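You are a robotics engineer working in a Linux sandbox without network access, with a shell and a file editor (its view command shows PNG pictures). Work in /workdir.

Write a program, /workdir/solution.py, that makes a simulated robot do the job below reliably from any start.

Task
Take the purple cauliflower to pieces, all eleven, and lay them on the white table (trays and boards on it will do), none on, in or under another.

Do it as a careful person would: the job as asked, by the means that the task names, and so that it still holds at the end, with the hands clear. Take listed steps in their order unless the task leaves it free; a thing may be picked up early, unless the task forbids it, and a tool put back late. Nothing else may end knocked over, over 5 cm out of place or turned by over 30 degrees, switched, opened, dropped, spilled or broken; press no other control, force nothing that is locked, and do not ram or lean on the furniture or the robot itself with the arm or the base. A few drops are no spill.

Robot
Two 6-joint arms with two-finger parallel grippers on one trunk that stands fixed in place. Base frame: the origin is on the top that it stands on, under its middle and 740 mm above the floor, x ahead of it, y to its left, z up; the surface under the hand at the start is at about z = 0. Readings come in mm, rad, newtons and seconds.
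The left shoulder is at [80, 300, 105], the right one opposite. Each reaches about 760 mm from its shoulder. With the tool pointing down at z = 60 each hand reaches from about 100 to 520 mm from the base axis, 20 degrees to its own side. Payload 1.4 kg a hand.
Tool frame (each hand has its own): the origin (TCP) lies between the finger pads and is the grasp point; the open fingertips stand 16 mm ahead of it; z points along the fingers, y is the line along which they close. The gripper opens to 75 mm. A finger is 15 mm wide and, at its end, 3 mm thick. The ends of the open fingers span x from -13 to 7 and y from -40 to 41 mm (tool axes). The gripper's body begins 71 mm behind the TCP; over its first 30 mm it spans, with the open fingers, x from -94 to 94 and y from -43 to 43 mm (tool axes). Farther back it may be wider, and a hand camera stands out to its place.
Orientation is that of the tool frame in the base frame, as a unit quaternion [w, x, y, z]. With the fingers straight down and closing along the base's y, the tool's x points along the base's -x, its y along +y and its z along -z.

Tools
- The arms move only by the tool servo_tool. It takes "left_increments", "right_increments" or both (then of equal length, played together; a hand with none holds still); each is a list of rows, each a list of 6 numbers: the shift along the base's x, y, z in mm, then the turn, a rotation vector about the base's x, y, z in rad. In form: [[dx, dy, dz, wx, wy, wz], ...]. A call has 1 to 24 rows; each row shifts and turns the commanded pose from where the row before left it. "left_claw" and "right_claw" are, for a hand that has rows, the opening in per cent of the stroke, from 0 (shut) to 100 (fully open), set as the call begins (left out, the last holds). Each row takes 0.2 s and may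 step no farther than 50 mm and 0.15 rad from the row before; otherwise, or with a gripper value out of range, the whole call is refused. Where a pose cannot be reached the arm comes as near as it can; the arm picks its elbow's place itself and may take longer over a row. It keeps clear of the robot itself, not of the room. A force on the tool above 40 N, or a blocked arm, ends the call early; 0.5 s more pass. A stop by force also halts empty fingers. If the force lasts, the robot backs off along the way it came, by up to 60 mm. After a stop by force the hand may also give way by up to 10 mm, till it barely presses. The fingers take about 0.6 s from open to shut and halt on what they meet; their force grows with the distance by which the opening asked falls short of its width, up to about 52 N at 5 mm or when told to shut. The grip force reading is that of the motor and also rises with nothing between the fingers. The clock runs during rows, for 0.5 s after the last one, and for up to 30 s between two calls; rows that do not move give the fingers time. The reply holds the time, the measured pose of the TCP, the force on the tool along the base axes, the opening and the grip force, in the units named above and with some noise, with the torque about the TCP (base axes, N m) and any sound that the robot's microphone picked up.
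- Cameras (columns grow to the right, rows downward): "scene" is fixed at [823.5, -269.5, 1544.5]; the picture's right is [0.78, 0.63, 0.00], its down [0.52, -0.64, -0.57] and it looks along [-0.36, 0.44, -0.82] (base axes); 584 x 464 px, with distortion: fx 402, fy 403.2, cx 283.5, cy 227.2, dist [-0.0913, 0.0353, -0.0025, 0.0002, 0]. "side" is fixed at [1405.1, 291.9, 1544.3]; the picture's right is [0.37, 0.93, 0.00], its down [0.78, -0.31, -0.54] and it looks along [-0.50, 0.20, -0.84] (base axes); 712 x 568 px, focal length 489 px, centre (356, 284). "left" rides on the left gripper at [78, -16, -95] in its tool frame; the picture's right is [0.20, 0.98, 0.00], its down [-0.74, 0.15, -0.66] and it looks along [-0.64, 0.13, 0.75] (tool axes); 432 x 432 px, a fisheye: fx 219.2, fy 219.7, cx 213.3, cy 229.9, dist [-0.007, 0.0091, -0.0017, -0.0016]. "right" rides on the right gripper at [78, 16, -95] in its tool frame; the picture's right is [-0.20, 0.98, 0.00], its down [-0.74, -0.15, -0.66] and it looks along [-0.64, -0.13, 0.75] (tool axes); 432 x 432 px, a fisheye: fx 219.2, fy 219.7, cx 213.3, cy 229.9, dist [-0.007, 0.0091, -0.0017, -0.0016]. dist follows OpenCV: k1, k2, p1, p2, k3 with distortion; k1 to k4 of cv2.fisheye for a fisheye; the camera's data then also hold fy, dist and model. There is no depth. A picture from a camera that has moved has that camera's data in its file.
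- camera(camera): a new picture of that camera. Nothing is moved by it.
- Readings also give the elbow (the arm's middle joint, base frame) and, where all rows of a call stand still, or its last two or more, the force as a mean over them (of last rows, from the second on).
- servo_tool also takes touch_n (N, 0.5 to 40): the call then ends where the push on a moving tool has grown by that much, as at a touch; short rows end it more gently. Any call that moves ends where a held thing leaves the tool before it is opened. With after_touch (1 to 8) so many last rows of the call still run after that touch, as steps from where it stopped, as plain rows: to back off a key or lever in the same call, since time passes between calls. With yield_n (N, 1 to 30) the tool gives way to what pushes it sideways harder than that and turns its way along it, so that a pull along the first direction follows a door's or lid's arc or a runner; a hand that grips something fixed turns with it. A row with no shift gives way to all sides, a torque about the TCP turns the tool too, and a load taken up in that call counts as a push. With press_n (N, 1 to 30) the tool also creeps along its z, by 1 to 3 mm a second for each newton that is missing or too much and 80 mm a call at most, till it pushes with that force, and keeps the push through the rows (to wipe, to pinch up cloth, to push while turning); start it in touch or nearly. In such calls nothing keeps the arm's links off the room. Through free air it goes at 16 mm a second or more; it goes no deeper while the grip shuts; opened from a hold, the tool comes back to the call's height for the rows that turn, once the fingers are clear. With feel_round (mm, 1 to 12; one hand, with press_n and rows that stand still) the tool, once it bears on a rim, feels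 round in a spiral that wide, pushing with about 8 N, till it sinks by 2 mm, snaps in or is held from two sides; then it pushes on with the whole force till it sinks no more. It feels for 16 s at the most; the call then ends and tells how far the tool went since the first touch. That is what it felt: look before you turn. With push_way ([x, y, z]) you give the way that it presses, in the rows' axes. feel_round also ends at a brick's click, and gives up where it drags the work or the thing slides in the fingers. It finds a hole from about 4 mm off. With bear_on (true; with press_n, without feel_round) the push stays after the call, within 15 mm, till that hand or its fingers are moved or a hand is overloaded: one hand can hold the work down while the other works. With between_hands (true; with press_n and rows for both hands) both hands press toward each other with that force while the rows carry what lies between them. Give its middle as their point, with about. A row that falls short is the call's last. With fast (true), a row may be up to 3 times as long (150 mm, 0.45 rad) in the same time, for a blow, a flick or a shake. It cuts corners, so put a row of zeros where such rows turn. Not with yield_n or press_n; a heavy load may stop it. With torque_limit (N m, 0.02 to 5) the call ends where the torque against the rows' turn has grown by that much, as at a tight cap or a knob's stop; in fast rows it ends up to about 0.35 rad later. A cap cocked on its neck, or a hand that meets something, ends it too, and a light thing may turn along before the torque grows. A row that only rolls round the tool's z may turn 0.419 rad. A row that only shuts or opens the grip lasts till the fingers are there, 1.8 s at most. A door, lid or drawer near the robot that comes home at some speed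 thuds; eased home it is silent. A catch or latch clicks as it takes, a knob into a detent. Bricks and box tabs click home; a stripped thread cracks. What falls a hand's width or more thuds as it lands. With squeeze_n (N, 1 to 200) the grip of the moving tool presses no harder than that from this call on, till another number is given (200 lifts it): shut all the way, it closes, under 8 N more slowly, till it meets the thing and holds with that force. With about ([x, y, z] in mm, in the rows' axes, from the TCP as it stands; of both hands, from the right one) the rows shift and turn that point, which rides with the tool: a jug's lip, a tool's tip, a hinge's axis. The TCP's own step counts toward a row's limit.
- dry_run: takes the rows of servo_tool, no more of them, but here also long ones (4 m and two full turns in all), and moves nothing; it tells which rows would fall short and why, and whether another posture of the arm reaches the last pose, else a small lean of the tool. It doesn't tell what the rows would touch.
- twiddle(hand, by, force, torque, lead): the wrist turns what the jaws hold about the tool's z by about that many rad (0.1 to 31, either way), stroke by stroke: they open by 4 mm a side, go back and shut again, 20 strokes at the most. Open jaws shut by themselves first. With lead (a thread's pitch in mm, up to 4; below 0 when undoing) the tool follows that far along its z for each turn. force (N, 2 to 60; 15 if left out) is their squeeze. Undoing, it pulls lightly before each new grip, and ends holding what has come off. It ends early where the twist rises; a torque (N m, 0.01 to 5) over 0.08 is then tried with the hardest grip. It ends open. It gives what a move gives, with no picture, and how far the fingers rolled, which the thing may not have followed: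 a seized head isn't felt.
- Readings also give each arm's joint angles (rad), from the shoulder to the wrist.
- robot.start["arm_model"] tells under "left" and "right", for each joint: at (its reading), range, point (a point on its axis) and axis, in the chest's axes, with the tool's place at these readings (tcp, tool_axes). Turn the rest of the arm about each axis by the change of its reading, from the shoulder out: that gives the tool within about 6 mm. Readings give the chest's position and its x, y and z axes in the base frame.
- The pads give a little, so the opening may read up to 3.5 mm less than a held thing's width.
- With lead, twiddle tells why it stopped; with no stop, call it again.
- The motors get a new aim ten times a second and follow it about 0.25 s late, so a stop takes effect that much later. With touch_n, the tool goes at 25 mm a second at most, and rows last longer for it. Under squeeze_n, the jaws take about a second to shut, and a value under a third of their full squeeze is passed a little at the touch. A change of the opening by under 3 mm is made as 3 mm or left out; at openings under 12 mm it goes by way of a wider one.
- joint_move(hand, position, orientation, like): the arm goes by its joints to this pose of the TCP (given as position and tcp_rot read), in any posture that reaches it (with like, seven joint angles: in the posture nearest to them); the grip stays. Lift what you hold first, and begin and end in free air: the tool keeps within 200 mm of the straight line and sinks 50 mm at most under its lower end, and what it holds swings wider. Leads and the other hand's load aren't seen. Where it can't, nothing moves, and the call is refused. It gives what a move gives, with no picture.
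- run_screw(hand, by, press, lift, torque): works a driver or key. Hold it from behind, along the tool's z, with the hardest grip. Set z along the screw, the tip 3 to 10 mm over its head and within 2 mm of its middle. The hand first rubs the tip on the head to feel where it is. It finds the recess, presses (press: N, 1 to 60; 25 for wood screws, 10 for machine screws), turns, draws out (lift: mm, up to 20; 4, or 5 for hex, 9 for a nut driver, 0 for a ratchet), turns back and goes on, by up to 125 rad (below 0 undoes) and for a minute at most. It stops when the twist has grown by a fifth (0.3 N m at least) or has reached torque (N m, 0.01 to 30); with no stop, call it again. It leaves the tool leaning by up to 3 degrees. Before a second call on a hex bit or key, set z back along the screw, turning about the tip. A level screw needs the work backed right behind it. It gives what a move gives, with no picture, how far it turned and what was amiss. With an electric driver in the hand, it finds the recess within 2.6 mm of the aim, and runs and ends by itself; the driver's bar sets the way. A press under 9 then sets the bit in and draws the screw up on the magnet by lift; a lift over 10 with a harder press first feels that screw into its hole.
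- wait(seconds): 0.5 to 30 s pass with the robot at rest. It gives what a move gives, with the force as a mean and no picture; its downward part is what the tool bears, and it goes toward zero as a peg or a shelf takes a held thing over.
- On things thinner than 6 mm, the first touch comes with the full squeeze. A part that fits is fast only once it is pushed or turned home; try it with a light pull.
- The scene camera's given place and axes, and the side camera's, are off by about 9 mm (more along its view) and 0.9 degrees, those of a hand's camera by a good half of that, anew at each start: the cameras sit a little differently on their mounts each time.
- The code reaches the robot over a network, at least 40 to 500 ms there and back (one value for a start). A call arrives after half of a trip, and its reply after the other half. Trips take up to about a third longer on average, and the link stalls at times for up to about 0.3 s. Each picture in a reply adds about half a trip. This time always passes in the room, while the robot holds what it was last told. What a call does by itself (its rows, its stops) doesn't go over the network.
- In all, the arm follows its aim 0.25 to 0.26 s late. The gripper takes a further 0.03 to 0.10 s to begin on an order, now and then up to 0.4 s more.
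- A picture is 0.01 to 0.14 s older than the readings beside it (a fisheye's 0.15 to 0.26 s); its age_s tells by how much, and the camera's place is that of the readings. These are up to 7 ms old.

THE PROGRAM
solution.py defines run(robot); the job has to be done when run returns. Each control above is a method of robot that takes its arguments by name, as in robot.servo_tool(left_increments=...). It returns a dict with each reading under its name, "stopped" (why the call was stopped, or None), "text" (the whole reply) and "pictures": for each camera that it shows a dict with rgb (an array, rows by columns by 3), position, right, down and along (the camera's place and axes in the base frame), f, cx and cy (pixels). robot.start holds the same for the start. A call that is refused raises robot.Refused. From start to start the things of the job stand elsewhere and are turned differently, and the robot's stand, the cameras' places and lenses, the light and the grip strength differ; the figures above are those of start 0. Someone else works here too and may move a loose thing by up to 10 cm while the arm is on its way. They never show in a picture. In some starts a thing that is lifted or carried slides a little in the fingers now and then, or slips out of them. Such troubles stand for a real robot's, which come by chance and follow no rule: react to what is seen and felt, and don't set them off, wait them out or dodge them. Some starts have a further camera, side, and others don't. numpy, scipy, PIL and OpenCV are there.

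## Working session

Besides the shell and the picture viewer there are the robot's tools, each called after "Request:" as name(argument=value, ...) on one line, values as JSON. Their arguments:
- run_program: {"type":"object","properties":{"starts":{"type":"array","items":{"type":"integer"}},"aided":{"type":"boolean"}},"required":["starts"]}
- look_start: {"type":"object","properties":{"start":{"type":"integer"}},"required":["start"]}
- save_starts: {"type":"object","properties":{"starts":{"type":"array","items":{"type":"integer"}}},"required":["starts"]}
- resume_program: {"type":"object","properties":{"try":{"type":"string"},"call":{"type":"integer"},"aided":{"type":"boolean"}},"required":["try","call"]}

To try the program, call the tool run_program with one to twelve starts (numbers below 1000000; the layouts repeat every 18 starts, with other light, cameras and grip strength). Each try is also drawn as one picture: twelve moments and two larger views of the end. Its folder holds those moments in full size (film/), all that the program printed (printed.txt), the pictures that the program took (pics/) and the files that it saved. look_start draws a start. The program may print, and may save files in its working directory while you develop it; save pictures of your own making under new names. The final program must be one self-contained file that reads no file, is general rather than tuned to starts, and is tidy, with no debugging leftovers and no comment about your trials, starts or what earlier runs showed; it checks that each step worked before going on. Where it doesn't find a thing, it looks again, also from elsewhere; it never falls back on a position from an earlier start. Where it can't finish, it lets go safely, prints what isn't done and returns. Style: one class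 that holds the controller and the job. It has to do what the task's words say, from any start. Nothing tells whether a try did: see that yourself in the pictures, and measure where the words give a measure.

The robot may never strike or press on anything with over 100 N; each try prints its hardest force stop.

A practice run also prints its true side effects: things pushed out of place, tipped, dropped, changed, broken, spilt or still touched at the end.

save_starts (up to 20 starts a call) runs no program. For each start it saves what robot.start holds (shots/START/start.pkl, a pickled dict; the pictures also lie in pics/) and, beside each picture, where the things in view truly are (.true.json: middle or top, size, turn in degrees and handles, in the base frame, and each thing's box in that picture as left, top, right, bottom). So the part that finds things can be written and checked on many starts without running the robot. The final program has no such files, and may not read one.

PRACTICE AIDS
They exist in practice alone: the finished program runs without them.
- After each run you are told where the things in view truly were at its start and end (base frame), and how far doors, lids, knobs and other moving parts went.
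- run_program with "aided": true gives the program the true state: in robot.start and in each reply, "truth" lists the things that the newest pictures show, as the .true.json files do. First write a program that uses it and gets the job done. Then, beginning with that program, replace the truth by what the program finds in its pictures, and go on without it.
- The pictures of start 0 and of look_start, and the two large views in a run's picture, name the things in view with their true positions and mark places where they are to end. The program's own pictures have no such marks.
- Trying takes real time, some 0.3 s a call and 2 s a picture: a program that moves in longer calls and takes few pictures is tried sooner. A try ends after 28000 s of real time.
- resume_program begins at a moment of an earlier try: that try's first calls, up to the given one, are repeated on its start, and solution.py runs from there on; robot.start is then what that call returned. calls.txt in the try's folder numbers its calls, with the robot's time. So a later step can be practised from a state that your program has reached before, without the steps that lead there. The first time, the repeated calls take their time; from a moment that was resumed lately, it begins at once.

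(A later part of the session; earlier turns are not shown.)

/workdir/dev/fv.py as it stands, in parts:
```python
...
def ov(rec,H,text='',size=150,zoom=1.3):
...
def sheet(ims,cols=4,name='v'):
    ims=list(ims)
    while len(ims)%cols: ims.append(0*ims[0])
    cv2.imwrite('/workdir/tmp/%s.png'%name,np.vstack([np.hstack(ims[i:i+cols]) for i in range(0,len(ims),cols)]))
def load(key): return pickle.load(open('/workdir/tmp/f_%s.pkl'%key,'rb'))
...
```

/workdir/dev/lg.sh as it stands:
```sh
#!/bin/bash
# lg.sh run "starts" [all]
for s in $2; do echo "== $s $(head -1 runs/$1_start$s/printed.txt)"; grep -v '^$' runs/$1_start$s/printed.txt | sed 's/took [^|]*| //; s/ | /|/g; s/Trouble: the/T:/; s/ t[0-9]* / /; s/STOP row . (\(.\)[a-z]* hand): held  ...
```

```bash
cd /workdir && W=300 bash dev/lg.sh 134 "44 46 48 49 50 51 52 53" all | grep -v '^key' | grep -vE '^@(0|8) ' | sed 's/hold 0\.\([0-9]*\) [^ ]* \([^ ]*\) g[0-9.]*|/h\1 \2|/; s/st\([0-9]*\) [^ ]* up[-0-9.]*|/st\1|/; s/|lay .*//' | cut -c1-230
```

```text
== 44 key d1719
@28 ABCDEFGHIJK: TURN|Dl f0.4 s1 c1|l0.60 3,3,5 0° |22,-32,71/20,4,79 g34|l0.77 -4,4,3 2° |yaw-176|
@51 ABCDEFGHIJK: Dr f0.4 s1 c3|23,-36,70/20,-2,77 g32|w10 21,-31,68 g32|w12 20,-26,62 g35|<pop>|w12 17,-20,58 g35|r0.50 -10,7,-41 6° 
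@83 ABCEFGHIJK: Gl f1.8 s1 c2|-16,-16,71/11,-16,78 g25|g20|l0.35 6,10,0 12° |
@104 ABCEFGHIJK: st1|Kr f0.0 s-1|17,-20,-1/17,-20,40 g38|g37|h84 1,0,0°|
@127 ABCEFGHIJK: h85 -1,0,-2°|st5|Gl f0.0 s1|-13,-15,60/13,-14,67 g24|g21|<pop>|+F21 (19:15) g21,38
@163 ABCEFHIJK: h75 -3,0,-3°|st6|Bl f0.4 s-1|72,-14,42/48,-16,67 g32|g27|<pop>|+F21 (19:19) g24,37
@197 ACEFHIJK: h43 0,1,-2°|st9|Il f0.4 s-1|-38,-21,22/-6,-21,37 g32|g30|<pop>|+F19 (17:13) g18,37
@229 ACEFHJK: h49 -5,2,0°|st8|Jl f0.4 s-1|-23,-34,5/-23,-34,36 g29|g25|<pop, thud>|+F23 (21:23) g12,36|new 430,202
@265 ACEFHK: r0.77 6,4,5 13° |h77 8,-1,-2°|st8|Hl f0.4 s-1|-7,-44,1/-7,-45,47 g43|g38|<pop>|+F21 (19:21) g38,36
@298 ACEFK: h67 9,-1,-4°|st6|El f0.0 s1|4,-45,42/35,-22,49 g37|g30|<pop>|+F21 (19:20) g30,36
@332 ACFK: h42 9,0,-5°|st6|Fl f0.0 s1|18,-47,2/18,-47,38 g33|g30|<pop>|+F23 (21:22) g30,36|new 351,-190
@369 ACK: h51 11,1,-7°|st6|Cl f0.4 s1|42,-34,3/42,-34,41 g35|g31|<pop>|+F21 (19:20) g31,36|new 66,30
@403 AK: h48 11,2,-8°|st6|Al f0.0 s-1|l0.00!|T: head is not where it was
@413 AK: r0.40!|HOLD 0.40 -2,-2,-3 11,2,-8° g35.8|st7|Al f0.4 s-1|l0.00!|T: head is not where it was
@424 AK: h47 11,2,-9°|st7|Al f0.0 s-1|l0.00!|T: head is not where it was
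@435 AK: h44 12,2,-10°|st8|Al f1.8 s-1|l0.38!|l0.00!|56,-17,3/56,-17,36 g30|g27|<pop>|+F21 (19:18) g26,36
@468 K: 
@470 K: new 437,-16
END @479 cpu57 K
== 46 key d7616
@38 ABCEFGHIJK: Gr f0.4 s-1 c1|-14,-14,69/10,-14,75 g22|g21|r0.50 4,-4,-1 4° |
@60 ABCEFGHIJK: st1|Kl f0.0 s1|17,-19,-2/17,-18,39 g38|g37|h68 0,0,-1°|
@84 ABCEFGHIJK: h71 0,0,-1°|st5|Gr f0.0 s1|-17,-12,66/8,-13,72 g22|g20|<pop>|+F21 (19:16) g20,37
@120 ABCEFHIJK: h75 -2,-2,-2°|st6|Br f0.0 s-1|70,-18,44/48,-19,69 g30|g27|<pop>|+F21 (19:18) g27,36
@153 ACEFHIJK: h74 -4,0,-3°|st10|Ir f0.0 s1|-32,-21,15/3,-20,32 g36|g30|<pop>|+F21 (19:14) g18,36
@189 ACEFHJK: h60 -8,0,-1°|st8|Jr f0.0 s1|-23,-32,0/-24,-32,38 g35|g30|LEFTr|<pop, thud>|+F19 (17:21) g0,36|T: floret slipped out of the fingers
@219 ACEFHJK: h53 -9,4,0°|st9|Jr f0.0 s1|T: fingers met nothing
@240 ACEFHJK: h50 -10,6,-1°|st9|Jr f0.0 s1|T: fingers met nothing
@262 ACEFHJK: h51 -10,6,-1°|st9|Jr f1.0 s-1|-21,-34,4/-21,-34,46 g39|g37|Trouble: a pose is out of reach
@288 ACEFHJK: h47 -13,9,-1°|st8|Jr f1.0 s-1|r0.65 -40,7,5 4° |CENSUS ACEFHK|T: head is not as it was
@297 ACEFHK: HOLD 0.48 1,2,-4 -16,8,1° g35.3|st6|Hr f0.0 s-1|-6,-43,3/-6,-43,47 g40|g38|SECURE|l0.41!|HOLD 0.41 0,-2,-1 1,0,0° g37.1|h45 1,-1,-1°|<pop>|+F19 (17:21) g38,37
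@347 ACEFK: h46 -2,1,1°|st6|Er f0.4 s1|4,-49,39/33,-27,46 g34|g30|<pop>|+F21 (19:19) g30,36
@375 ACFK: h49 -3,1,0°|st7|Fr f0.4 s-1|r0.34!|r0.28!|22,-47,2/22,-47,38 g32|g29|<pop>|+F21 (19:21) g29,36
@408 ACK: h47 -11,1,2°|st8|Cr f0.4 s-1|47,-33,4/47,-33,40 g33|g31|<pop>|+F23 (21:21) g31,36
@443 AK: h65 -9,1,0°|st6|Ar f0.0 s1|r0.80 -24,-19,3 3° |r0.55 6,-4,0 0° |56,-13,0/55,-13,27 g24|g22|<pop>|+F21 (19:19) g22,35|new 507,-209
@478 K: 
@479 K: lay 400,246|
END @487 cpu60 K
== 48 key d1757
@39 ABCEFGHIJK: Gl f1.8 s1 c5|-17,-18,70/11,-18,77 g25|g21|l0.59 8,14,2 10° |
@60 ABCEFGHIJK: st1|Kr f0.0 s-1|16,-19,-1/16,-19,40 g38|g37|h53 2,0,-1°|
@83 ABCEFGHIJK: h50 0,0,-2°|st5|Gl f0.0 s1|l0.39!|l0.36!|-14,-12,70/9,-12,76 g21|T: grip is too shallow
@109 ABCEFGHIJK: h49 0,1,-2°|st5|Gl f0.0 s1|l0.38!|-15,-13,68/9,-13,74 g22|T: grip is too shallow
<pop, thud>|
@134 ABCEFGHIJK: h69 0,1,-2°|st6|Gl f0.4 s1|CENSUS ABCEFHIJK|T: head is not as it was
@142 ABCEFHIJK: h48 1,2,-2°|st5|Bl f0.0 s-1|72,-13,47/52,-15,68 g26|T: grip is too shallow
@166 ABCEFHIJK: h47 0,2,-3°|st6|Bl f0.4 s-1|73,-14,39/50,-16,63 g30|<pop>|g27|+F8 (0:2) g27,36
@195 ACEFHIJK: r0.37!|HOLD 0.37 0,2,0 0,2,-3° g36.4|st10|Il f0.4 s1|-31,-18,20/-5,-19,32 g26|g23|SECURE|r0.57 -1,1,8 9° |h65 1,0,-1°|<pop>|+F21 (19:18) g21,36|new 330,67
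@240 ACEFHJK: h66 0,0,-2°|st7|Jl f0.4 s-1|-17,-39,5/-18,-38,44 g36|g33|<pop>|+F23 (21:20) g33,35
@275 ACEFHK: HOLD 0.70 8,-3,-1 0,1,-10° g35.0|st7|Hl f0.0 s-1|-9,-42,2/-8,-43,47 g42|g38|SECURE|HOLD 0.53 7,0,0 -1,1,-1° g36.7|h52 1,0,-1°|<pop>|+F21 (19:19) g38,37
@327 ACEFK: h61 4,-1,-3°|st5|El f0.0 s1|6,-47,42/35,-25,49 g35|g30|<pop>|+F14 (8:6) g30,36
@358 ACFK: r0.38!|HOLD 0.38 -1,0,1 4,-1,-3° g36.0|st6|Fl f0.0 s1|18,-46,6/18,-46,40 g32|g29|SECURE|h45 3,0,-3°|<pop>|+F25 (23:23) g29,37
@405 ACK: h50 4,1,-5°|st7|Cl f0.0 s1|47,-33,6/48,-33,43 g35|g31|<pop>|+F19 (17:19) g31,36
@440 AK: HOLD 0.43 -2,0,5 -7,-6,-13° g36.4|st6|Al f0.0 s-1|l0.00!|T: head is not where it was
@451 AK: r0.39!|HOLD 0.39 -2,0,5 -7,-6,-13° g36.0|st6|Al f0.0 s-1|l0.00!|T: head is not where it was
@461 AK: r0.37!|HOLD 0.37 -2,0,5 -7,-6,-13° g36.0|st7|Al f0.0 s-1|l0.00!|T: head is not where it was
@472 AK: r0.33!|HOLD 0.33 -2,0,5 -7,-6,-13° g36.0|st7|Al f0.0 s-1|l0.00!|T: head is not where it was
@484 AK: 
END @484 cpu71 AK
== 49 key d5096
@38 ABCEFGHIJK: Gr f0.0 s-1 c0|-12,-10,67/12,-9,74 g22|g20|r0.61 2,0,-3 1° |
@62 ABCEFGHIJK: st1|Kl f0.0 s1|17,-22,-4/17,-22,37 g37|g37|l0.72 0,-12,0 8° |HOLD 0.72 -1,-1,-10 -6,-7,2° g36.6|SECURE|HOLD 0.76 1,-2,5 0,1,1° g38.3|h81 1,0,-1°|
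@105 ABCEFGHIJK: h75 -1,-1,-2°|st5|Gr f0.0 s1|-16,-13,67/9,-14,73 g22|g20|<pop>|+F21 (19:16) g20,36
@144 ABCEFHIJK: h69 -6,-5,0°|st6|Br f0.0 s-1|70,-12,43/48,-14,68 g30|g27|-(26:25) g27,36|T: floret does not come off
<pop>|
@179 ABCEFHIJK: h80 -7,-6,-4°|st6|Br f0.0 s-1|58,-17,39/37,-19,64 g29|g26|+F8 (0:3) g26,36
@208 ACEFHIJK: h77 -9,-5,-3°|st12|Ir f0.0 s1|-34,-24,18/1,-24,36 g36|g25|<pop>|+F21 (19:17) g19,36
@244 ACEFHJK: h76 -9,-4,-6°|st8|Jr f0.0 s1|-25,-32,3/-26,-31,35 g29|g30|LEFTr|<pop>|+F21 (19:21) g0,36|T: floret slipped out of the fingers
@275 ACEFHJK: h51 -8,-3,0°|st8|Jr f0.0 s1|T: fingers met nothing
@296 ACEFHJK: h54 -8,-2,-1°|st9|Jr f0.8 s1|T: fingers met nothing
@316 ACEFHJK: h53 -9,-2,-1°|st9|Jr f0.6 s1|CENSUS ACEFHK|T: head is not as it was
@326 ACEFHK: h44 -9,-3,-2°|st7|Hr f0.4 s-1|-8,-42,4/-7,-42,47 g40|g37|<pop>|+F21 (19:21) g37,36|new 479,-287 498,-157
@360 ACEFK: h47 -10,-2,-1°|st7|Er f0.4 s1|6,-46,39/34,-26,46 g32|g30|<pop>|+F14 (8:5) g30,35|new 405,-205
@393 ACFK: h77 -9,-2,-1°|st6|Fr f0.0 s-1|19,-47,5/18,-48,39 g32|g28|<pop>|+F23 (21:21) g28,35
@429 ACK: HOLD 0.47 -1,2,-4 -14,-1,0° g35.0|st7|Cr f0.4 s-1|46,-34,4/45,-34,39 g33|g31|SECURE|HOLD 0.66 -4,-1,5 0,0,-1° g35.6|HOLD 0.65 -2,-1,6 0,0,0° g36.0|<pop>|+F25 (14:14) g31,32
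@486 AK: l0.63 2,11,10 27° |HOLD 0.63 6,8,7 -21,16,-8° g32.0|T: arm did not arrive
@490 AK: HOLD 0.78 5,10,8 -22,15,-7° g32.0|st12|Ar f0.4 s1|r0.72 -28,-25,16 2° |r0.41!|r0.00!|57,-13,-4/57,-14,22 g23|g21|SECURE|l0.64 -5,3,4 11° |h71 -1,0,1°|<pop>|+F21 (19:20) g21,37|new 455,-122
@534 K: 
@535 K: lay 423,252|
END @543 cpu73 K
== 50 key d8246
@47 ABCEFGHIJK: Gr f0.4 s-1 c0|-13,-15,68/12,-15,74 g23|g21|r0.48 5,-3,-2 4° |
@65 ABCEFGHIJK: r0.38!|r0.14 -1,-9,-5 4° |st1|Kl f0.0 s1|17,-20,-1/17,-20,40 g38|g36|h66 0,0,0°|<pop, thud>|
@91 ABCEFGHIJK: h61 -1,0,-1°|st5|Gr f0.0 s1|T: fingers met nothing
@116 ABCEFGHIJK: h55 -1,-1,-1°|st6|Gr f0.4 s1|-13,-21,60/14,-20,67 g25|T: grip is too shallow
@142 ABCEFGHIJK: h50 -3,-9,-3°|st7|Gr f0.0 s1|-13,-12,68/10,-12,74 g21|T: grip is too shallow
@169 ABCEFGHIJK: l0.41!|HOLD 0.41 -3,-2,-3 -3,-9,-3° g34.4|st6|Gr f0.0 s1|-12,-8,51/13,-8,57 g22|g17|<pop>|+F10 (8:4) wig g16,34
@202 ABCEFHIJK: h44 -4,-11,-3°|st6|Br f0.0 s-1|r0.41!|68,-15,42/47,-17,66 g30|<pop>|<snap>|g27|<pop>|+F10 (8:6) wig g27,34
@233 ACEFHIJK: l0.77 -6,0,2 6° |HOLD 0.77 -5,-1,-3 -5,-18,-6° g33.9|st11|Ir f0.4 s-1|CENSUS ACEFHJK|T: head is not as it was
@244 ACEFHJK: HOLD 0.51 -5,-1,-4 -6,-19,-5° g33.9|st7|Jr f0.6 s1|r0.40!|-20,-37,5/-20,-37,44 g36|g34|SECURE|HOLD 0.45 -2,-2,0 1,1,-2° g34.4|l0.41!|HOLD 0.41 -1,-1,0 0,0,0° g34.4|<pop>|+F21 (19:20) g33,34
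@297 ACEFHK: l0.50 -7,3,0 5° |h50 3,0,-5°|st9|Hr f0.0 s1|r0.37!|-2,-44,3/-2,-44,48 g42|g39|<pop>|+F21 (19:21) g39,34
@332 ACEFK: l0.39!|HOLD 0.39 -6,0,5 3,0,-5° g33.6|st6|Er f0.0 s1|2,-48,40/32,-25,47 g36|g31|SECURE|l0.71 7,-3,0 9° |HOLD 0.70 0,-3,-1 -1,0,0° g34.4|HOLD 0.70 -3,-2,-1 -1,0,0° g33.9|<pop>|+F19 (17:19) g30,33|new 506,-205
@384 ACFK: HOLD 0.66 -3,-1,-3 -5,1,-1° g33.0|st7|Fr f0.4 s-1|r0.00!|T: head is not where it was
@392 ACFK: HOLD 0.62 -3,0,-2 -7,1,0° g33.0|st7|Fr f0.4 s-1|r0.00!|T: head is not where it was
@402 ACFK: HOLD 0.60 -3,-1,-2 -8,1,0° g33.0|st7|Fr f0.0 s-1|r0.70 -52,-34,4 3° |T: head is not as it was
@411 ACFK: HOLD 0.54 -3,-1,-1 -8,1,0° g32.8|st7|Fr f0.4 s-1|r0.00!|T: head is not where it was
@421 ACFK: 
END @421 cpu66 ACFK
== 51 key d4197
@39 ABCEFGHIJK: Gr f0.4 s-1 c0|-15,-15,68/12,-15,75 g24|g22|r0.52 3,-2,-1 5° |
@61 ABCEFGHIJK: st1|Kl f0.0 s1|T: fingers met nothing
@85 ABCEFGHIJK: r0.71 -6,-19,3 23° |st1|Kl f0.0 s1|20,-29,-2/20,-28,38 g37|g36|l0.70 2,-8,1 7° |h70 -5,-3,2°|<pop>|
@109 ABCEFGHIJK: h70 -4,-3,1°|st5|Gr f0.0 s1|<snap>|-15,-18,64/12,-17,71 g24|g22|<pop>|+F21 (19:16) g21,35
@146 ABCEFHIJK: h62 -3,-4,0°|st6|Br f0.0 s-1|73,-17,38/49,-19,64 g32|g28|LEFTr|<pop>|+F21 (19:17) g0,35|T: floret slipped out of the fingers
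@179 ABCEFHIJK: h67 -5,-4,-1°|st6|Br f0.0 s-1|CENSUS ACEFHIJK|T: head is not as it was
@188 ACEFHIJK: h71 -6,-3,-2°|st12|Ir f0.0 s1|-34,-24,15/1,-23,31 g36|g31|LEFTr|pull False F17 (14:10) g0,35|T: floret slipped out of the fingers
@219 ACEFHIJK: h70 -4,-3,-3°|st11|Ir f0.0 s1|-34,-26,15/2,-26,33 g37|g32|+F17 (14:10) g8,35|T: floret slipped out of the fingers
@247 ACEFHIJK: h70 -7,-4,-1°|st14|Ir f0.4 s-1|-37,-21,18/-5,-20,35 g33|g31|SECURE|hold 0.69 0,-2,2 2,1,2° g36.5|<pop>|+F17 (14:13) g19,36
@289 ACEFHJK: h73 -1,1,2°|st9|Jr f0.0 s1|-22,-34,3/-22,-34,42 g35|g33|LEFTr|<pop, thud>|+F21 (19:20) g0,36|T: floret slipped out of the fingers
@320 ACEFHJK: h49 -1,1,0°|st9|Jr f0.0 s1|T: fingers met nothing
@341 ACEFHJK: h52 -3,1,1°|st9|Jr f0.0 s1|T: fingers met nothing
@362 ACEFHJK: 
END @362 cpu54 ACEFHJK
== 52 key d5159
@46 ABCEFGHIJK: Gr f0.4 s-1 c1|-15,-16,68/12,-16,75 g25|g22|r0.51 4,-3,-3 5° |
@68 ABCEFGHIJK: r0.47 -2,-6,-3 4° |st1|Kl f0.0 s1|l0.76 8,-7,6 3° |18,-21,0/18,-20,40 g38|g37|h66 -1,-1,0°|<pop>|
@90 ABCEFGHIJK: h70 -2,-1,1°|<snap>|st5|Gr f0.0 s1|-15,-14,62/11,-14,69 g24|g20|<pop>|+F21 (19:16) g20,37
@127 ABCEFHIJK: h61 -2,-2,1°|st6|Br f0.0 s-1|70,-10,41/47,-12,67 g32|g27|LEFTr|<pop, thud>|+F21 (19:18) g0,36|T: floret slipped out of the fingers
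@157 ABCEFHIJK: h63 -6,-4,-5°|st6|Br f0.0 s-1|CENSUS ACEFHIJK|T: head is not as it was
@166 ACEFHIJK: h71 -7,-3,-6°|st10|Ir f0.0 s1|r0.52 3,-3,5 1° |-36,-22,20/-4,-22,35 g33|g24|<pop>|+F19 (17:15) g22,36
@201 ACEFHJK: h71 -7,-4,-6°|st9|Jr f0.0 s1|-24,-32,2/-25,-32,36 g30|g28|LEFTr|<pop, thud, thud>|+F19 (17:20) g0,36|T: floret slipped out of the fingers
@230 ACEFHJK: h56 -6,-2,-5°|st9|Jr f0.0 s1|CENSUS ACEFHK|T: head is not as it was
@239 ACEFHK: h54 -6,-2,-6°|st8|Hr f0.4 s-1|-10,-42,7/-11,-42,51 g41|g38|<pop>|+F21 (19:22) g38,36|new 283,83 310,-237
@274 ACEFK: h51 -7,-2,-5°|st6|Er f0.4 s1|4,-49,40/34,-26,48 g34|g30|<pop>|+F10 (8:1) wig g26,36
@302 ACFK: h62 -8,-2,-5°|st7|Fr f0.0 s-1|20,-47,1/20,-47,37 g33|g29|<pop>|+F21 (19:20) g29,36
@334 ACK: h55 -12,-2,-4°|st8|Cr f0.4 s-1|46,-33,0/46,-33,42 g39|g39|<pop, thud>|<pop>|+F21 (19:19) g31,35
@371 AK: h69 -12,3,-7°|st7|Ar f0.4 s1|r0.51 -73,-12,-132 1° |T: head is not as it was
@380 AK: l0.69 3,-14,-15 15° |HOLD 0.69 5,-8,-17 0,-6,-3° g35.1|st8|Ar f0.4 s1|r0.42 -16,-58,-100 1° |T: head is not as it was
@388 AK: HOLD 0.64 8,-9,-20 1,-6,-3° g34.9|st9|Ar f0.0 s1|r0.62 -88,-12,-7 4° |T: head is not as it was
@396 AK: HOLD 0.64 8,-9,-20 1,-6,-4° g34.9|st8|Ar f0.4 s1|r0.37!|T: head is not where it was
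@404 K: 
END @404 cpu51 K
== 53 key d3041
@47 ABCEFGHIJK: Gr f0.4 s-1 c1|-13,-17,68/15,-17,76 g26|g24|r0.50 5,0,1 5° |
@70 ABCEFGHIJK: st1|Kl f0.0 s1|17,-21,-2/17,-21,39 g37|g36|h66 -2,-1,0°|
@95 ABCEFGHIJK: h68 -2,-1,0°|st5|Gr f0.0 s1|-15,-19,61/12,-19,68 g25|g22|<pop>|+F23 (21:17) g22,36
@132 ABCEFHIJK: h54 -2,-2,-1°|st6|Br f0.0 s-1|70,-11,44/48,-12,68 g29|g27|-(26:25) g27,36|T: floret does not come off
<pop>|
@168 ABCEFHIJK: h79 -5,-6,-5°|st6|Br f0.0 s-1|59,-22,38/37,-24,64 g31|g26|+F8 (0:3) g26,36
@199 ACEFHIJK: h74 -7,-7,-5°|st10|Ir f0.0 s1|-33,-22,17/0,-22,33 g33|g24|<pop>|+F21 (19:17) g21,36
@235 ACEFHJK: h76 -6,-8,-6°|st8|Jr f0.6 s1|-23,-34,0/-23,-33,37 g35|g30|LEFTr|<pop, thud>|+F21 (19:21) g0,36|T: floret slipped out of the fingers
@265 ACEFHJK: h50 -7,-7,-6°|st9|Jr f0.6 s1|CENSUS ACEFHK|T: head is not as it was
@274 ACEFHK: h48 -8,-7,-5°|st8|Hr f0.0 s1|-6,-41,2/-6,-42,48 g43|g38|<pop>|+F21 (19:21) g38,36
@306 ACEFK: h52 -8,-6,-5°|st6|Er f0.4 s1|5,-50,37/34,-28,44 g34|g33|<pop>|+F14 (8:5) g29,36|new 417,219
@336 ACFK: h47 -9,-6,-5°|st6|Fr f0.0 s-1|r0.80 -25,-24,-1 1° |23,-45,-2/23,-45,23 g22|T: grip is too shallow
@361 ACFK: h57 -9,-6,-5°|st6|Fr f0.0 s-1|19,-47,4/19,-47,37 g31|g29|<pop>|+F21 (19:22) g29,36|new 526,-215 279,-206
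@396 ACK: h43 -10,-5,-4°|st9|Cr f1.8 s-1|48,-33,5/48,-34,44 g36|g32|<pop>|+F21 (19:19) g32,36
@430 AK: h54 -10,-4,-4°|st6|Ar f0.0 s1|r0.80 -31,-24,8 2° |r0.61 6,-5,-1 0° |58,-10,-4/57,-10,23 g24|g22|BLOCKEDl|<pop>|+F19 (17:19) g23,35
@466 K: 
@467 K: lay 287,225|
END @475 cpu50 K
```

```bash
cd /workdir && cat dev/t30.py dev/fv.py; ls -la tmp/b134 | head -5; python - <<'E'
import cv2,numpy as np
ims=[cv2.imread('tmp/b134/m_%s.png'%k) for k in ('d1719','d1757')]
print([i.shape for i in ims])
cv2.imwrite('tmp/v.png',np.vstack([ims[0][-540:],ims[1][-540:]]))
E
```

```text
exec(open('dev/mock.py').read().split("if __name__")[0])
ims=[]
for a in sys.argv[2:]:
    key,n=a.split(':');R=pickle.load(open('%s/f_%s.pkl'%(sys.argv[1],key),'rb'));r=min(R,key=lambda r:abs(r['n']-int(n)))
    view=make_view(r['pic']);im=cv2.resize(np.asarray(r['pic']['rgb'])[...,::-1].copy(),None,fx=2,fy=2,interpolation=cv2.INTER_CUBIC)
    for H,c in ((r['old'],(255,0,0)),(r['new'],(0,0,255))):
        T=inv(r['cam'])@H
        for q in project(view,apply(T,face_edges(r['parts'])[0])): cv2.circle(im,tuple((2*q+.5).astype(int).tolist()),1,c,-1)
    c=(2*project(view,apply(T,[20,0,25]))).astype(int).clip(240,620);im=im[c[1]-200:c[1]+200,c[0]-240:c[0]+240].copy()
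    cv2.putText(im,'%s %d %s %.2f'%(key,r['n'],r['parts'],r['score']),(3,14),0,0.5,(0,0,255),1);ims.append(im)
while len(ims)%3: ims.append(0*im)
cv2.imwrite('tmp/v.png',np.vstack([np.hstack(ims[i:i+3]) for i in range(0,len(ims),3)]))
exec(open('dev/mock.py').read().split("if __name__")[0])
def ov(rec,H,text='',size=150,zoom=1.3):
    view=make_view(rec['pic']);im=view.soft.clip(0,255).astype(np.uint8)[...,::-1].copy();T=inv(rec['cam'])@H;parts=rec['parts']
    im=cv2.resize(im,None,fx=zoom,fy=zoom,interpolation=cv2.INTER_CUBIC)
    m=cv2.resize(render(view,T,parts)[0],im.shape[1::-1]);cv2.drawContours(im,cv2.findContours((m>0.5).astype(np.uint8),cv2.RETR_LIST,cv2.CHAIN_APPROX_NONE)[0],-1,(0,255,0),1)
    c=project(view,apply(T,np.mean([SHAPE.bodies[n].middle for n in parts],0))).astype(int).clip(size,432-size)
    if inv(T)[1,3]>0:
        for q in project(view,apply(T,face_edges(parts)[0])): cv2.circle(im,tuple(((q+.5)*zoom-.5).round().astype(int).tolist()),0,(0,0,255),-1)
    a=((c-size)*zoom).astype(int);w=int(2*size*zoom)-1
    im=im[a[1]:a[1]+w,a[0]:a[0]+w].copy();cv2.putText(im,'%s %d %s'%(rec['h'][0],rec['n'],text),(3,14),0,0.5,(0,0,255),1);return im
def sheet(ims,cols=4,name='v'):
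    ims=list(ims)
    while len(ims)%cols: ims.append(0*ims[0])
    cv2.imwrite('/workdir/tmp/%s.png'%name,np.vstack([np.hstack(ims[i:i+cols]) for i in range(0,len(ims),cols)]))
def load(key): return pickle.load(open('/workdir/tmp/f_%s.pkl'%key,'rb'))
if __name__=='__main__':
    F=load(sys.argv[1]);print([(r['n'],r['h'][0],round(r['score'],2)) for r in F])
    ns=list(map(int,sys.argv[2:]))
    if ns: sheet([ov(r,r['new'],'%.2f'%r['score']) for r in F if r['n'] in ns],min(4,len(ns)))
total 1242820
drwxr-xr-x 2 agent agent     4096 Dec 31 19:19 .
drwxr-xr-x 6 agent agent     4096 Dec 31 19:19 ..
-rw-r--r-- 1 agent agent 35959520 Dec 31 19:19 f_d1719.pkl
-rw-r--r-- 1 agent agent 42702728 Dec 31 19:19 f_d1757.pkl
[(1080, 1620, 3), (1080, 1620, 3)]
```

View /workdir/tmp/v.png

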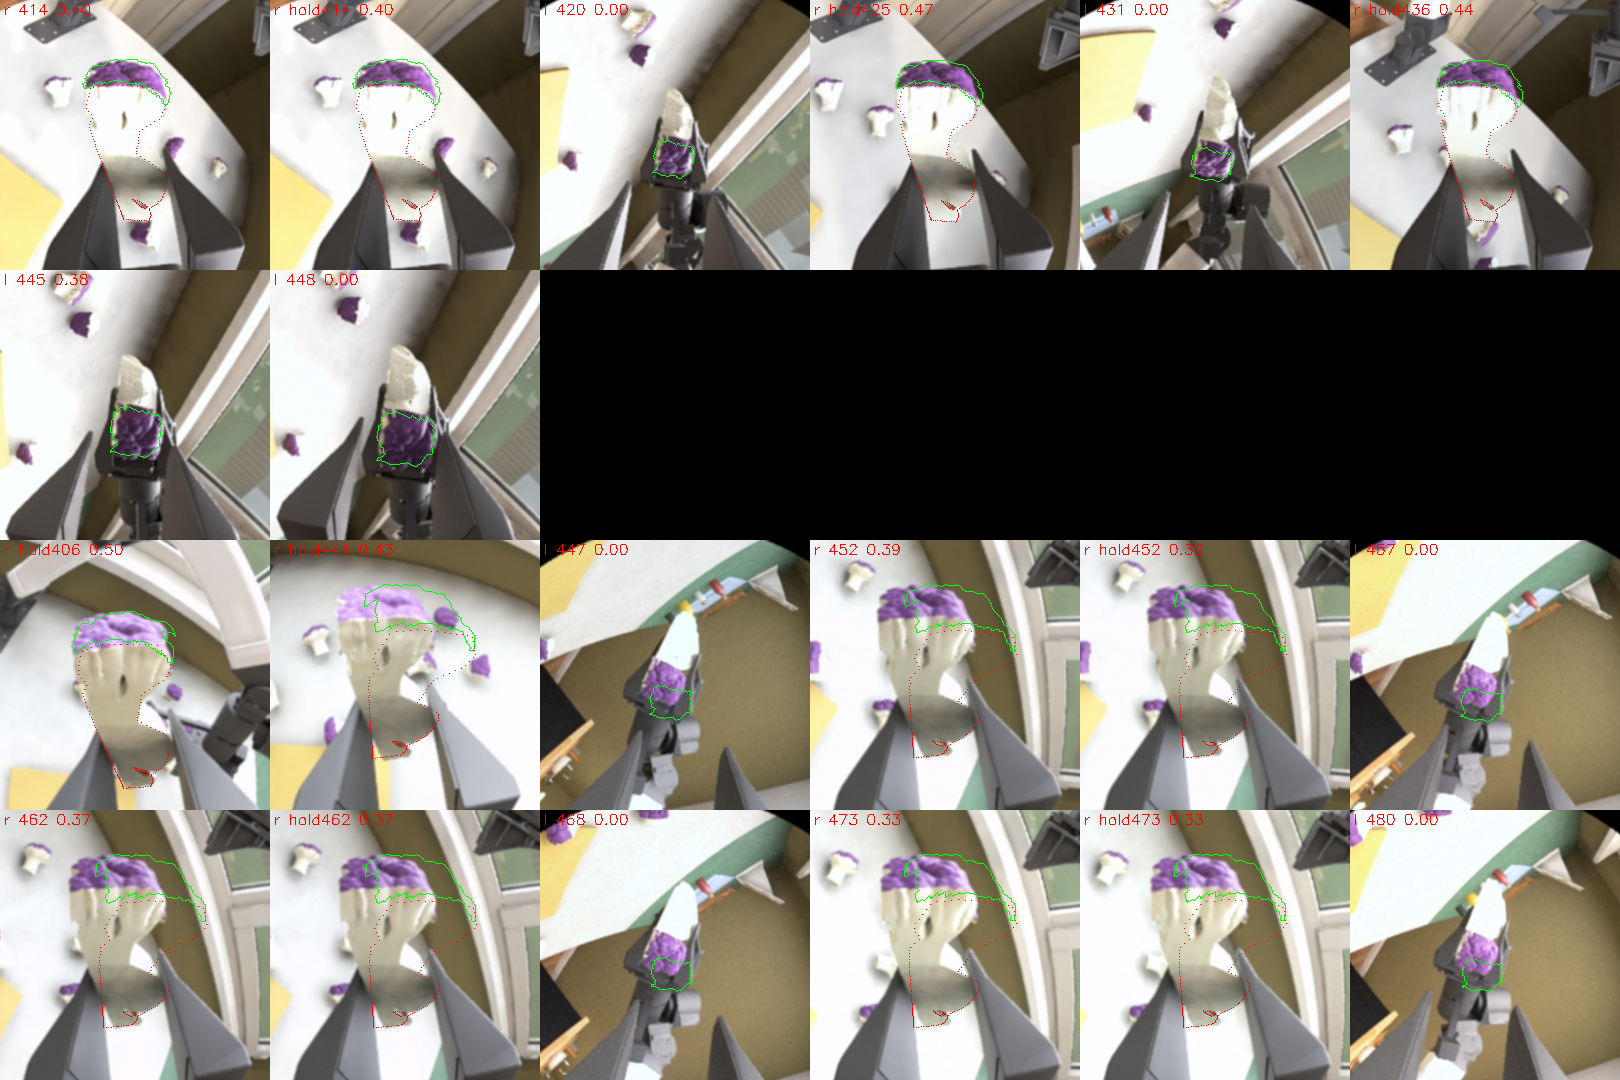

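```bash
cd /workdir && for f in 4 5 6 7 8 9 10 11 12 13 14 15; do echo "--f$f"; cut -c1-220 dev/f$f.py | head -14; done | head -120; grep -n "J=\|H=\|F=\|C=\|A=" dev/src_v2/grips.py
```

```text
--f4
def run(robot):
    g,w=again(robot,'c0_B1');h,k='left','right'
    g.picture(k);print(g.mounts)
    g.st('start',h);w.R=g.tool(h)[:3,:3];w.push(0);g.jaws(h,0,4,squeeze_n=20);g.carry(h)
    g.line(h,pose(60*Z)@g.aim[h],10);g.st('lifted',h);rel(g)
    G=inv(g.head[h])@g.tool(h);H=hold_grips()
    T,pk,c=stage([g.arm[k],g.arm[h]],[H,G[None]],np.zeros(1),SHAPE.axis['B'],g.random);print(T[:3,3],pk,c)
    g.travel(h,T@G);g.settle(h,T@G,2,2);g.st('staged',h);rel(g)
    g.head[k]=g.head[h];g.H=H[pk[0]]
    g.travel(k,g.head[k]@back(g.H,70));g.st('far',k)
    g.settle(k,g.head[k]@back(g.H,35),1,2);g.st('near',k)
    g.keep('c0_near')
    end(3,6)
--f5
def look_from(g,h,eye,target):
    oth=g.others(h);best=None
    for _ in range(1500):
        R=frame(unit(target-eye)+g.random.normal(0,.25,3),g.random.normal(size=3));T=pose(eye,R)@inv(g.nominal[h]);q,m=posture(g.arm[h],T)
        if m<.15: continue
        c=g.clearance(h,q,oth,floor=25)
        if c<12: continue
        # fingers must not hide the head
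        tc=apply(inv(pose(eye,R)),target);s=-np.arctan2(tc[1],tc[2])*3-abs(tc[0]/tc[2])*2-0.2*norm(q-g.angles(h))
        if -0.6<tc[1]/tc[2] and(best is None or s>best[0]): best=(s,T)
def run(robot):
    g=Dev(robot);M=Mtruth(robot.start);h='left' if M[1,3]>0 else 'right';g.head[h]=M;out=[]
    for e in([20,140,110],[-30,130,90],[70,130,90],[20,110,70],[20,100,130],[20,150,70]):
--f6
def run(robot):
    g=Dev(robot,'c0_near');h,k='left','right'
    g.st('near',k);g.jaws(k,60,1)
    g.settle(k,g.head[k]@back(g.H,22),1,3);g.st('near',k)
    g.line(k,g.offset(k,g.head[k]@back(g.H,-3)),6);g.settle(k,g.head[k]@back(g.H,-3),1.5,1);g.st('in',k)
    g.jaws(k,0,7,squeeze_n=20);g.st('shut',k)
    g.jaws(k,0,4,squeeze_n=44);g.st('shut',k);rel(g)
    g.jaws(h,0,4,squeeze_n=26);g.st('w',h);g.carry(k)
    g.keep('c0_hold')
    p=P(g,h,k);p.pull('B');g.parts=g.parts.replace('B','');g.st('after',k);g.st('after',h);rel(g)
    g.keep('c0_offB')
    end(4,8)
--f7
def run(robot):
    g=Dev(robot,'c0_hold');h,k='left','right';p=P(g,h,k);u=SHAPE.axis['B'];p0=g.pops
    p.go(u*15)
    for F in(28,31,34,37,40,44):
        A,B=p.aims(u*F),p.aims(u*15)
        ok=g.play({a:[A[a]]*3+[B[a]] for a in A},1)
        print(F,ok,'gaps',g.gap(h),g.gap(k),sounds(g.now))
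        if g.pops>p0 or not ok: break
    g.parts=g.parts.replace('B','');g.st('after',k);g.st('after',h);rel(g)
    g.keep('c0_offB')
    end(2,2)
--f8
def run(robot):
    g=Dev(robot,'c0_G1');h,k='left','right';w=W.__new__(W);w.__dict__.update(g.w);w.g=g
    g.tray=g.board[h];g.laid=[np.array([387,297.])]
    g.picture(k);g.park(k);g.jaws(h,0,4,squeeze_n=18);g.st('sq',h);w.push(14,.14);g.st('wig',h);w.R=g.tool(h)[:3,:3];w.push(0);g.carry(h)
    g.line(h,pose(60*Z)@g.aim[h],10);g.st('lifted',h)
    G=SimpleNamespace(pose=inv(g.head[h])@g.tool(h),gap=g.gap(h),fault=0,seam=0)
    cost,T,hold,_=g.plan_pull('G',h,k,hold_grips(),[G]);print(cost,T[:3,3],hold[:3,0])
    g.travel(h,T@G.pose);g.settle(h,T@G.pose,3,2);g.hold(k,hold)
    g.jaws(h,0,4,squeeze_n=26);g.st('w',h);g.carry(k);g.keep('c0_holdG');print(lags(g,h,k,SHAPE.axis['G'],38))
    points=apply(inv(g.tool(h))@g.head[h],SHAPE.bodies['G'].points)
    if g.pull('G',h):
        g.parts=g.parts.replace('G','');g.carry(k);g.st('hold',k);g.lay(h,points);g.keep('c0_offG')
    end(4,8)
--f9
def run(robot):
    g=Dev(robot,'c0_hold2');h,k='left','right';g.brace(HANDS);u=SHAPE.axis['B'];pt=[57,-14,43];o=[0,0,0]
    (wtest(g,h,'bend+y',o,pt,1000*unit(np.cross(u,Y)),(.3,.6,.9,1.2)) or wtest(g,h,'twist',o,pt,1000*u,(.3,.6,.9,1.2))
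     or wtest(g,h,'side+y',unit(Y-u*u[1]),pt,o,(8,14,20)) or wtest(g,h,'sideD',unit(np.cross(u,Y)),pt,o,(8,14,20)))
    g.st('hold',k);g.st('w',h);rel(g)
    end(2,8)
--f10
def run(robot):
    g=Dev(robot,'c0_noD');h='left'
    w=W(g,h,'G',[-20.5,-15,69],[0.24,0.25,-0.94],[-0.96,0,-0.25],30)
    g.jaws(h,0,8,squeeze_n=7);g.st('shut',h)
    w.push(12,.14);g.st('wig',h);rel(g);w.keep('c0_G1')
    for F in(15,18,21):
        w.push(F,.14);g.st('wig%d'%F,h);rel(g)
    for k in range(3):
        w.tilt(0.1);w.push(14,.1,1);g.st('tilt',h);rel(g)
    end(4,8)
--f11
def run(robot):
    g=Dev(robot,'c0_offB');h,k='left','right';VERB[0]=1
    try:
        for n in 'CEFH':
            ok=g.pick_off(n,h,k,lambda x:not x.seam);see(g,h)
            if not ok: break
            g.keep('c0_off'+n)
    except Trouble as t: print('TROUBLE',t)
    end(5,25)
--f12
def run(robot):
    g=Dev(robot,'c0_preF');h,k='left','right';VERB[0]=0
    g.brace(HANDS);u=SHAPE.axis['F'];c=HEART+30*u
    G=inv(g.head[h])@g.tool(h);y=unit(G[:3,1]-u*(G[:3,1]@u));x=np.cross(y,u);print(x,y)
    for m,t in((x,'mx+'),(-x,'mx-'),(u,'tw+'),(y,'my+')):
        if bend(g,h,t,c,m,[.3,.5,.7,.9]): break
    see(g,h)
    end()
--f13
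def run(robot):
    g=Dev(robot,'c0_preF');h,k='left','right';VERB[0]=0
    g.jaws(k,0,4,squeeze_n=200)
    lever(g,h,k,'F',-Z,[(F,84,F*.6) for F in(8,16,20,23,26,29,32,35,38)])
    see(g,h)
    end()
--f14
def run(robot):
    g=Dev(robot,'c0_preE');h,k='left','right';VERB[0]=0
    ims=[g.call('camera',camera=a)['pictures'][a]['rgb'][...,::-1] for a in HANDS]
    cv2.imwrite('/workdir/tmp/m.png',np.hstack([cv2.resize(i[100:350,90:340],None,fx=2.6,fy=2.6,interpolation=cv2.INTER_CUBIC) for i in ims]))
    g.st('hold',k,False)
    for a in HANDS:
        P=apply(inv(g.head[a])@g.tool(a),finger_points(g.gap(a),3));print(a,{n:round(distance_to(SHAPE.bodies[n],P).min(),1) for n in g.parts})
13:    J=([-26, -46, -13], [0.55, 0.72, -0.42], [0.16, 0.41, 0.9], 56, 0, 12),
14:    H=([-18, -46, -13], [0.2, 0.95, -0.22], [0.05, 0.22, 0.97], 68, 0, 12),
16:    F=([13, -63, -15], [-0.1, 0.93, -0.33], [0.05, 0.33, 0.94], 58, 0, 12),
17:    C=([46, -52, -15], [-0.62, 0.66, -0.4], [-0.24, 0.31, 0.92], 58, 0, 12),
18:    A=([62, -15, -14], [-0.95, 0.18, -0.25], [-0.19, 0.03, 0.98], 52, 0, 12))
58:    depth = dict(E=15, F=24, C=24, A=24).get(floret, 19)
```

```bash
cd /workdir && cat > dev/t32.py <<'E'
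exec(open('dev/fv.py').read().split("if __name__=='__main__':\n    F=")[0])
ims=[]
for a in sys.argv[2:]:
    key,n=a.split(':');R=pickle.load(open('%s/f_%s.pkl'%(sys.argv[1],key),'rb'))
    for m in n.split(','):
        r=min(R,key=lambda r:abs(r['n']-int(m)));ims.append(ov(r,r['new'],'%s %.2f'%(r['parts'],r['score']),130,1.25))
sheet(ims,5)
E
python - <<'E'
import pickle
for k in ('d8246','d507','d5343'):
    R=pickle.load(open('/workdir/tmp/b134/f_%s.pkl'%k,'rb'));print(k,[(r['n'],r['h'][0]+('*' if r['k'].get('count') else '')) for r in R if r['n']>80 and (r['k'].get('count') or r['a'][0]==(5,.12))])
E
```

```text
d8246 [(89, 'l'), (92, 'l'), (100, 'r*'), (117, 'l'), (122, 'r*'), (143, 'l'), (149, 'r*'), (170, 'l'), (176, 'r*'), (203, 'l'), (208, 'r*'), (234, 'l'), (240, 'r*'), (245, 'l'), (250, 'r*'), (275, 'l'), (285, 'l'), (298, 'l'), (303, 'r*'), (333, 'l'), (339, 'r*'), (363, 'l'), (370, 'l'), (385, 'l'), (389, 'r*'), (393, 'l'), (399, 'r*'), (403, 'l'), (408, 'r*'), (412, 'l'), (418, 'r*')]
d507 [(89, 'l'), (99, 'l'), (102, 'l'), (111, 'r*'), (142, 'l'), (147, 'r*'), (176, 'l'), (183, 'r*'), (213, 'l'), (219, 'r*'), (243, 'l'), (247, 'r*'), (264, 'l'), (269, 'r*'), (285, 'l'), (289, 'r*'), (305, 'l'), (309, 'r*'), (337, 'l'), (341, 'r*'), (358, 'l'), (363, 'r*'), (380, 'l'), (384, 'r*')]
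d5343 [(89, 'l*'), (104, 'l'), (107, 'l'), (115, 'r*'), (146, 'l'), (153, 'r*'), (184, 'l'), (189, 'r*'), (217, 'l'), (225, 'r*'), (251, 'l'), (256, 'r*'), (281, 'l'), (288, 'r*'), (313, 'l'), (327, 'l'), (334, 'r*'), (363, 'l'), (370, 'r*'), (398, 'l'), (404, 'r*'), (408, 'l'), (413, 'r*'), (417, 'l'), (423, 'r*')]
```

```bash
cd /workdir && python dev/t32.py tmp/b134 d8246:92,100,143,389,408 d507:219,243,247,269,309 d5343:334,370,404,413,423
```

```text
(no output)
```

View /workdir/tmp/v.png

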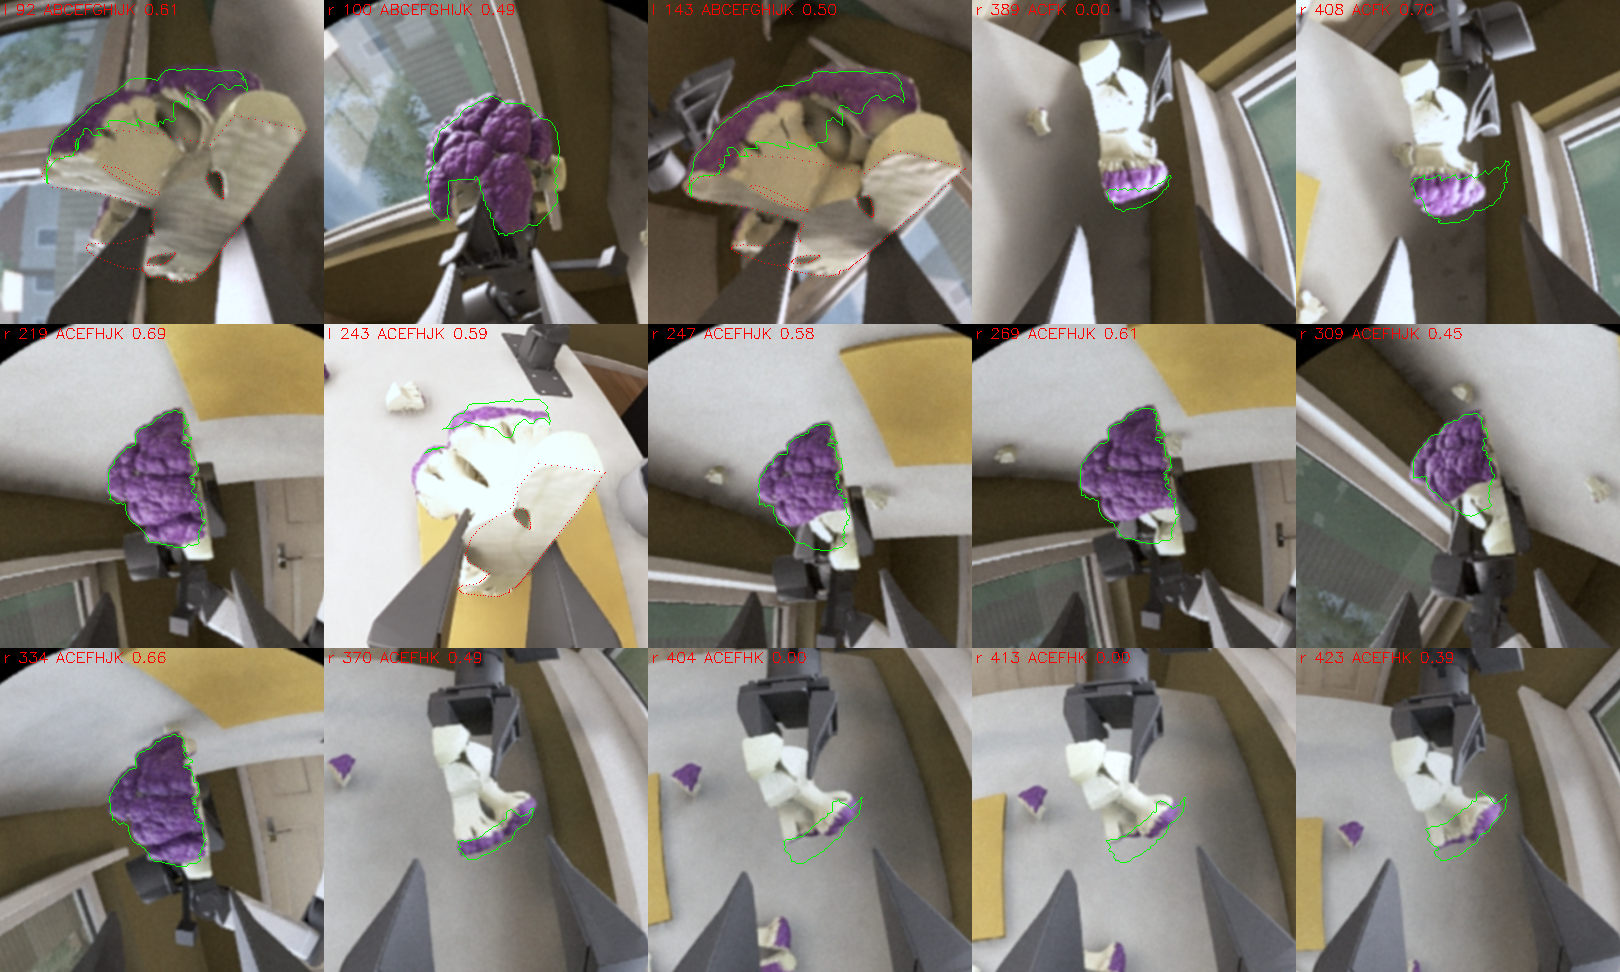

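```bash
cd /workdir && for n in J H B I; do echo "-- $n"; W=400 bash dev/lg.sh 133 "30 31 32 33 34 35 36 37 38 39 40 41" all | grep -oE "\b$n[lr] f.*" | sed 's/|lay .*//; s/|new.*//; s/SECURE.*°[^|]*|/SEC|/' | cut -c1-130; done; grep -n "J=" dev/e4[012].py dev/e3[01].py dev/e2*.py | cut -c1-200
```

```text
-- J
Jr f5.6 s1|-15,-37,3/-15,-37,41 g35|BLOCKEDr|-(27:28) g35,35|T: floret does not come off
Jr f2.4 s-1|-18,-34,7/-19,-34,47 g37|r0.36!|<pop>|+F23 (21:23) g34,35
Jr f5.6 s1|-17,-37,2/-17,-37,40 g36|BLOCKEDr|-(21:23) g35,36|T: floret does not come off
Jr f2.4 s-1|-20,-33,4/-20,-33,45 g38|r0.39!|<pop>|+F21 (19:22) g34,36
Jr f5.6 s1|-18,-35,2/-18,-36,41 g36|BLOCKEDr|<pop>|+F19 (17:18) g34,35
Jr f5.6 s1|-16,-37,5/-16,-37,42 g34|<pop>|+F25 (23:23) g33,34
Jr f5.6 s1|-20,-34,4/-20,-34,44 g37|LEFTr|<pop, thud>|+F19 (17:20) g18,36
Jr f5.6 s1|-18,-37,3/-18,-37,41 g35|BLOCKEDr|-(25:26) g39,36|T: floret does not come off
Jr f2.4 s-1|-18,-33,7/-18,-33,45 g34|r0.40!|<pop>|+F21 (19:22) g33,36|STOP row 16 (right hand): held thing left tool|<thud>|T: arm
Jr f5.6 s1|-13,-36,3/-13,-36,40 g35|<pop>|+F27 (25:26) g34,35
Jr f5.6 s1|-17,-36,3/-17,-36,42 g35|<pop>|+F19 (17:19) g33,37
-- H
Hr f0.0 s-1|-4,-43,1/-4,-43,57 g52|r0.34!|-(25:29) g52,35|T: floret does not come off
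Hr f0.4 s1|-7,-42,4/-7,-41,48 g41|<pop>|+F19 (17:19) g38,35
Hr f0.0 s-1|<pop>|-2,-43,4/-3,-43,53 g46|<thud>|<pop>|+F21 (19:23) g39,34
Hr f0.4 s1|-2,-44,4/-1,-45,49 g42|<pop>|+F21 (19:21) g39,35
Hr f0.4 s1|-6,-42,5/-5,-42,49 g41|<pop>|+F21 (19:21) g38,34
Hr f0.4 s1|-5,-42,5/-5,-42,49 g41|<pop>|+F21 (19:21) g38,36
Hr f0.0 s-1|-5,-43,3/-6,-42,58 g52|<pop>|<pop, thud>|+F25 (23:24) g38,35
Hr f0.4 s1|-4,-42,1/-3,-42,45 g41|<pop>|+F19 (17:20) g38,35
Hr f0.4 s1|r0.34!|T: head is not where it was
Hr f0.4 s1|r0.34!|r0.41!|-5,-43,2/-5,-43,48 g42|r0.34!|<pop>|+F21 (19:21) g38,36
-- B
Br f0.0 s-1|71,-9,39/47,-11,65 g32|LEFTr|+F25 (27:28) g11,37
Br f0.0 s-1|CENSUS BACFK|66,-19,35/44,-20,60 g31|<pop>|+F8 (0:3) g27,35
Br f0.0 s-1|71,-14,44/48,-16,69 g31|<pop>|+F21 (19:18) g27,36
Br f0.0 s-1|69,-16,35/46,-18,60 g31|LEFTr|<pop, thud>|+F21 (19:18) g0,35|T: floret slipped out of the fingers
Br f0.4 s-1|CENSUS ACEFHIJK|T: head is not as it was
Br f0.0 s-1|71,-18,39/47,-20,63 g31|<pop>|+F21 (19:18) g27,35
Br f0.0 s-1|70,-14,36/47,-17,61 g31|<pop>|+F23 (21:19) g24,37
Br f0.0 s-1|69,-20,37/47,-21,61 g29|LEFTr|<pop, thud, thud>|+F23 (21:20) g0,37|T: floret slipped out of the fingers
Br f0.0 s-1|CENSUS ACEFHIJK|T: head is not as it was
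Br f0.0 s-1|69,-14,40/45,-16,65 g31|LEFTr|<pop>|+F25 (27:27) g2,36|T: floret slipped out of the fingers
Br f0.0 s-1|55,-12,34/35,-15,58 g29|+F10 (8:5) wig g27,36
Br f0.0 s-1|78,-9,35/45,-12,70 g44|<pop>|+F21 (19:18) g27,37
-- I
Ir f0.0 s1|-35,-22,19/1,-20,36 g37|r0.49 -4,-2,6 1° |LEFTr|+F17 (14:12) g0,37|T: floret slipped out of the fingers
Ir f0.0 s1|-35,-24,19/2,-23,37 g38|r0.53 -6,-3,4 1° |LEFTr|+F19 (17:15) g7,36|T: floret slipped out of the fingers
Ir f0.0 s1|-28,-16,13/4,-16,27 g32|<pop>|+F23 (21:18) g22,35
Ir f0.0 s1|-33,-23,24/-5,-22,35 g27|LEFTr|+F21 (19:18) g3,36|T: floret slipped out of the fingers
Ir f0.4 s1|-32,-26,12/4,-25,30 g37|<pop>|+F21 (19:16) g18,36
Ir f0.4 s1|-31,-22,20/2,-21,35 g34|<pop>|+F21 (19:19) g20,35
Ir f0.0 s1|-31,-20,11/5,-20,29 g37|<pop>|+F19 (17:16) g18,35
Ir f0.0 s1|-33,-19,20/-3,-19,35 g30|<pop>|+F21 (19:16) g22,37
Ir f0.0 s1|-32,-19,22/-2,-19,36 g30|<pop>|+F23 (21:19) g22,37
Ir f0.0 s1|-32,-17,17/-3,-17,30 g28|<pop>|+F19 (17:15) g23,36
Ir f0.0 s1|-36,-22,17/-2,-22,32 g34|<pop>|+F21 (19:18) g21,37
dev/e40.py:12:    J=([-19, -35.5, -10], [0.75, 0.66, 0], Z, 64, 0, 25),
dev/e41.py:4:("J=([-19, -35.5, -10], [0.75, 0.66, 0], Z, 64, 0, 25)","J=([-23, -34, -10], [0.8, 0.6, 0], Z, 62, 0, 25)"),
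```

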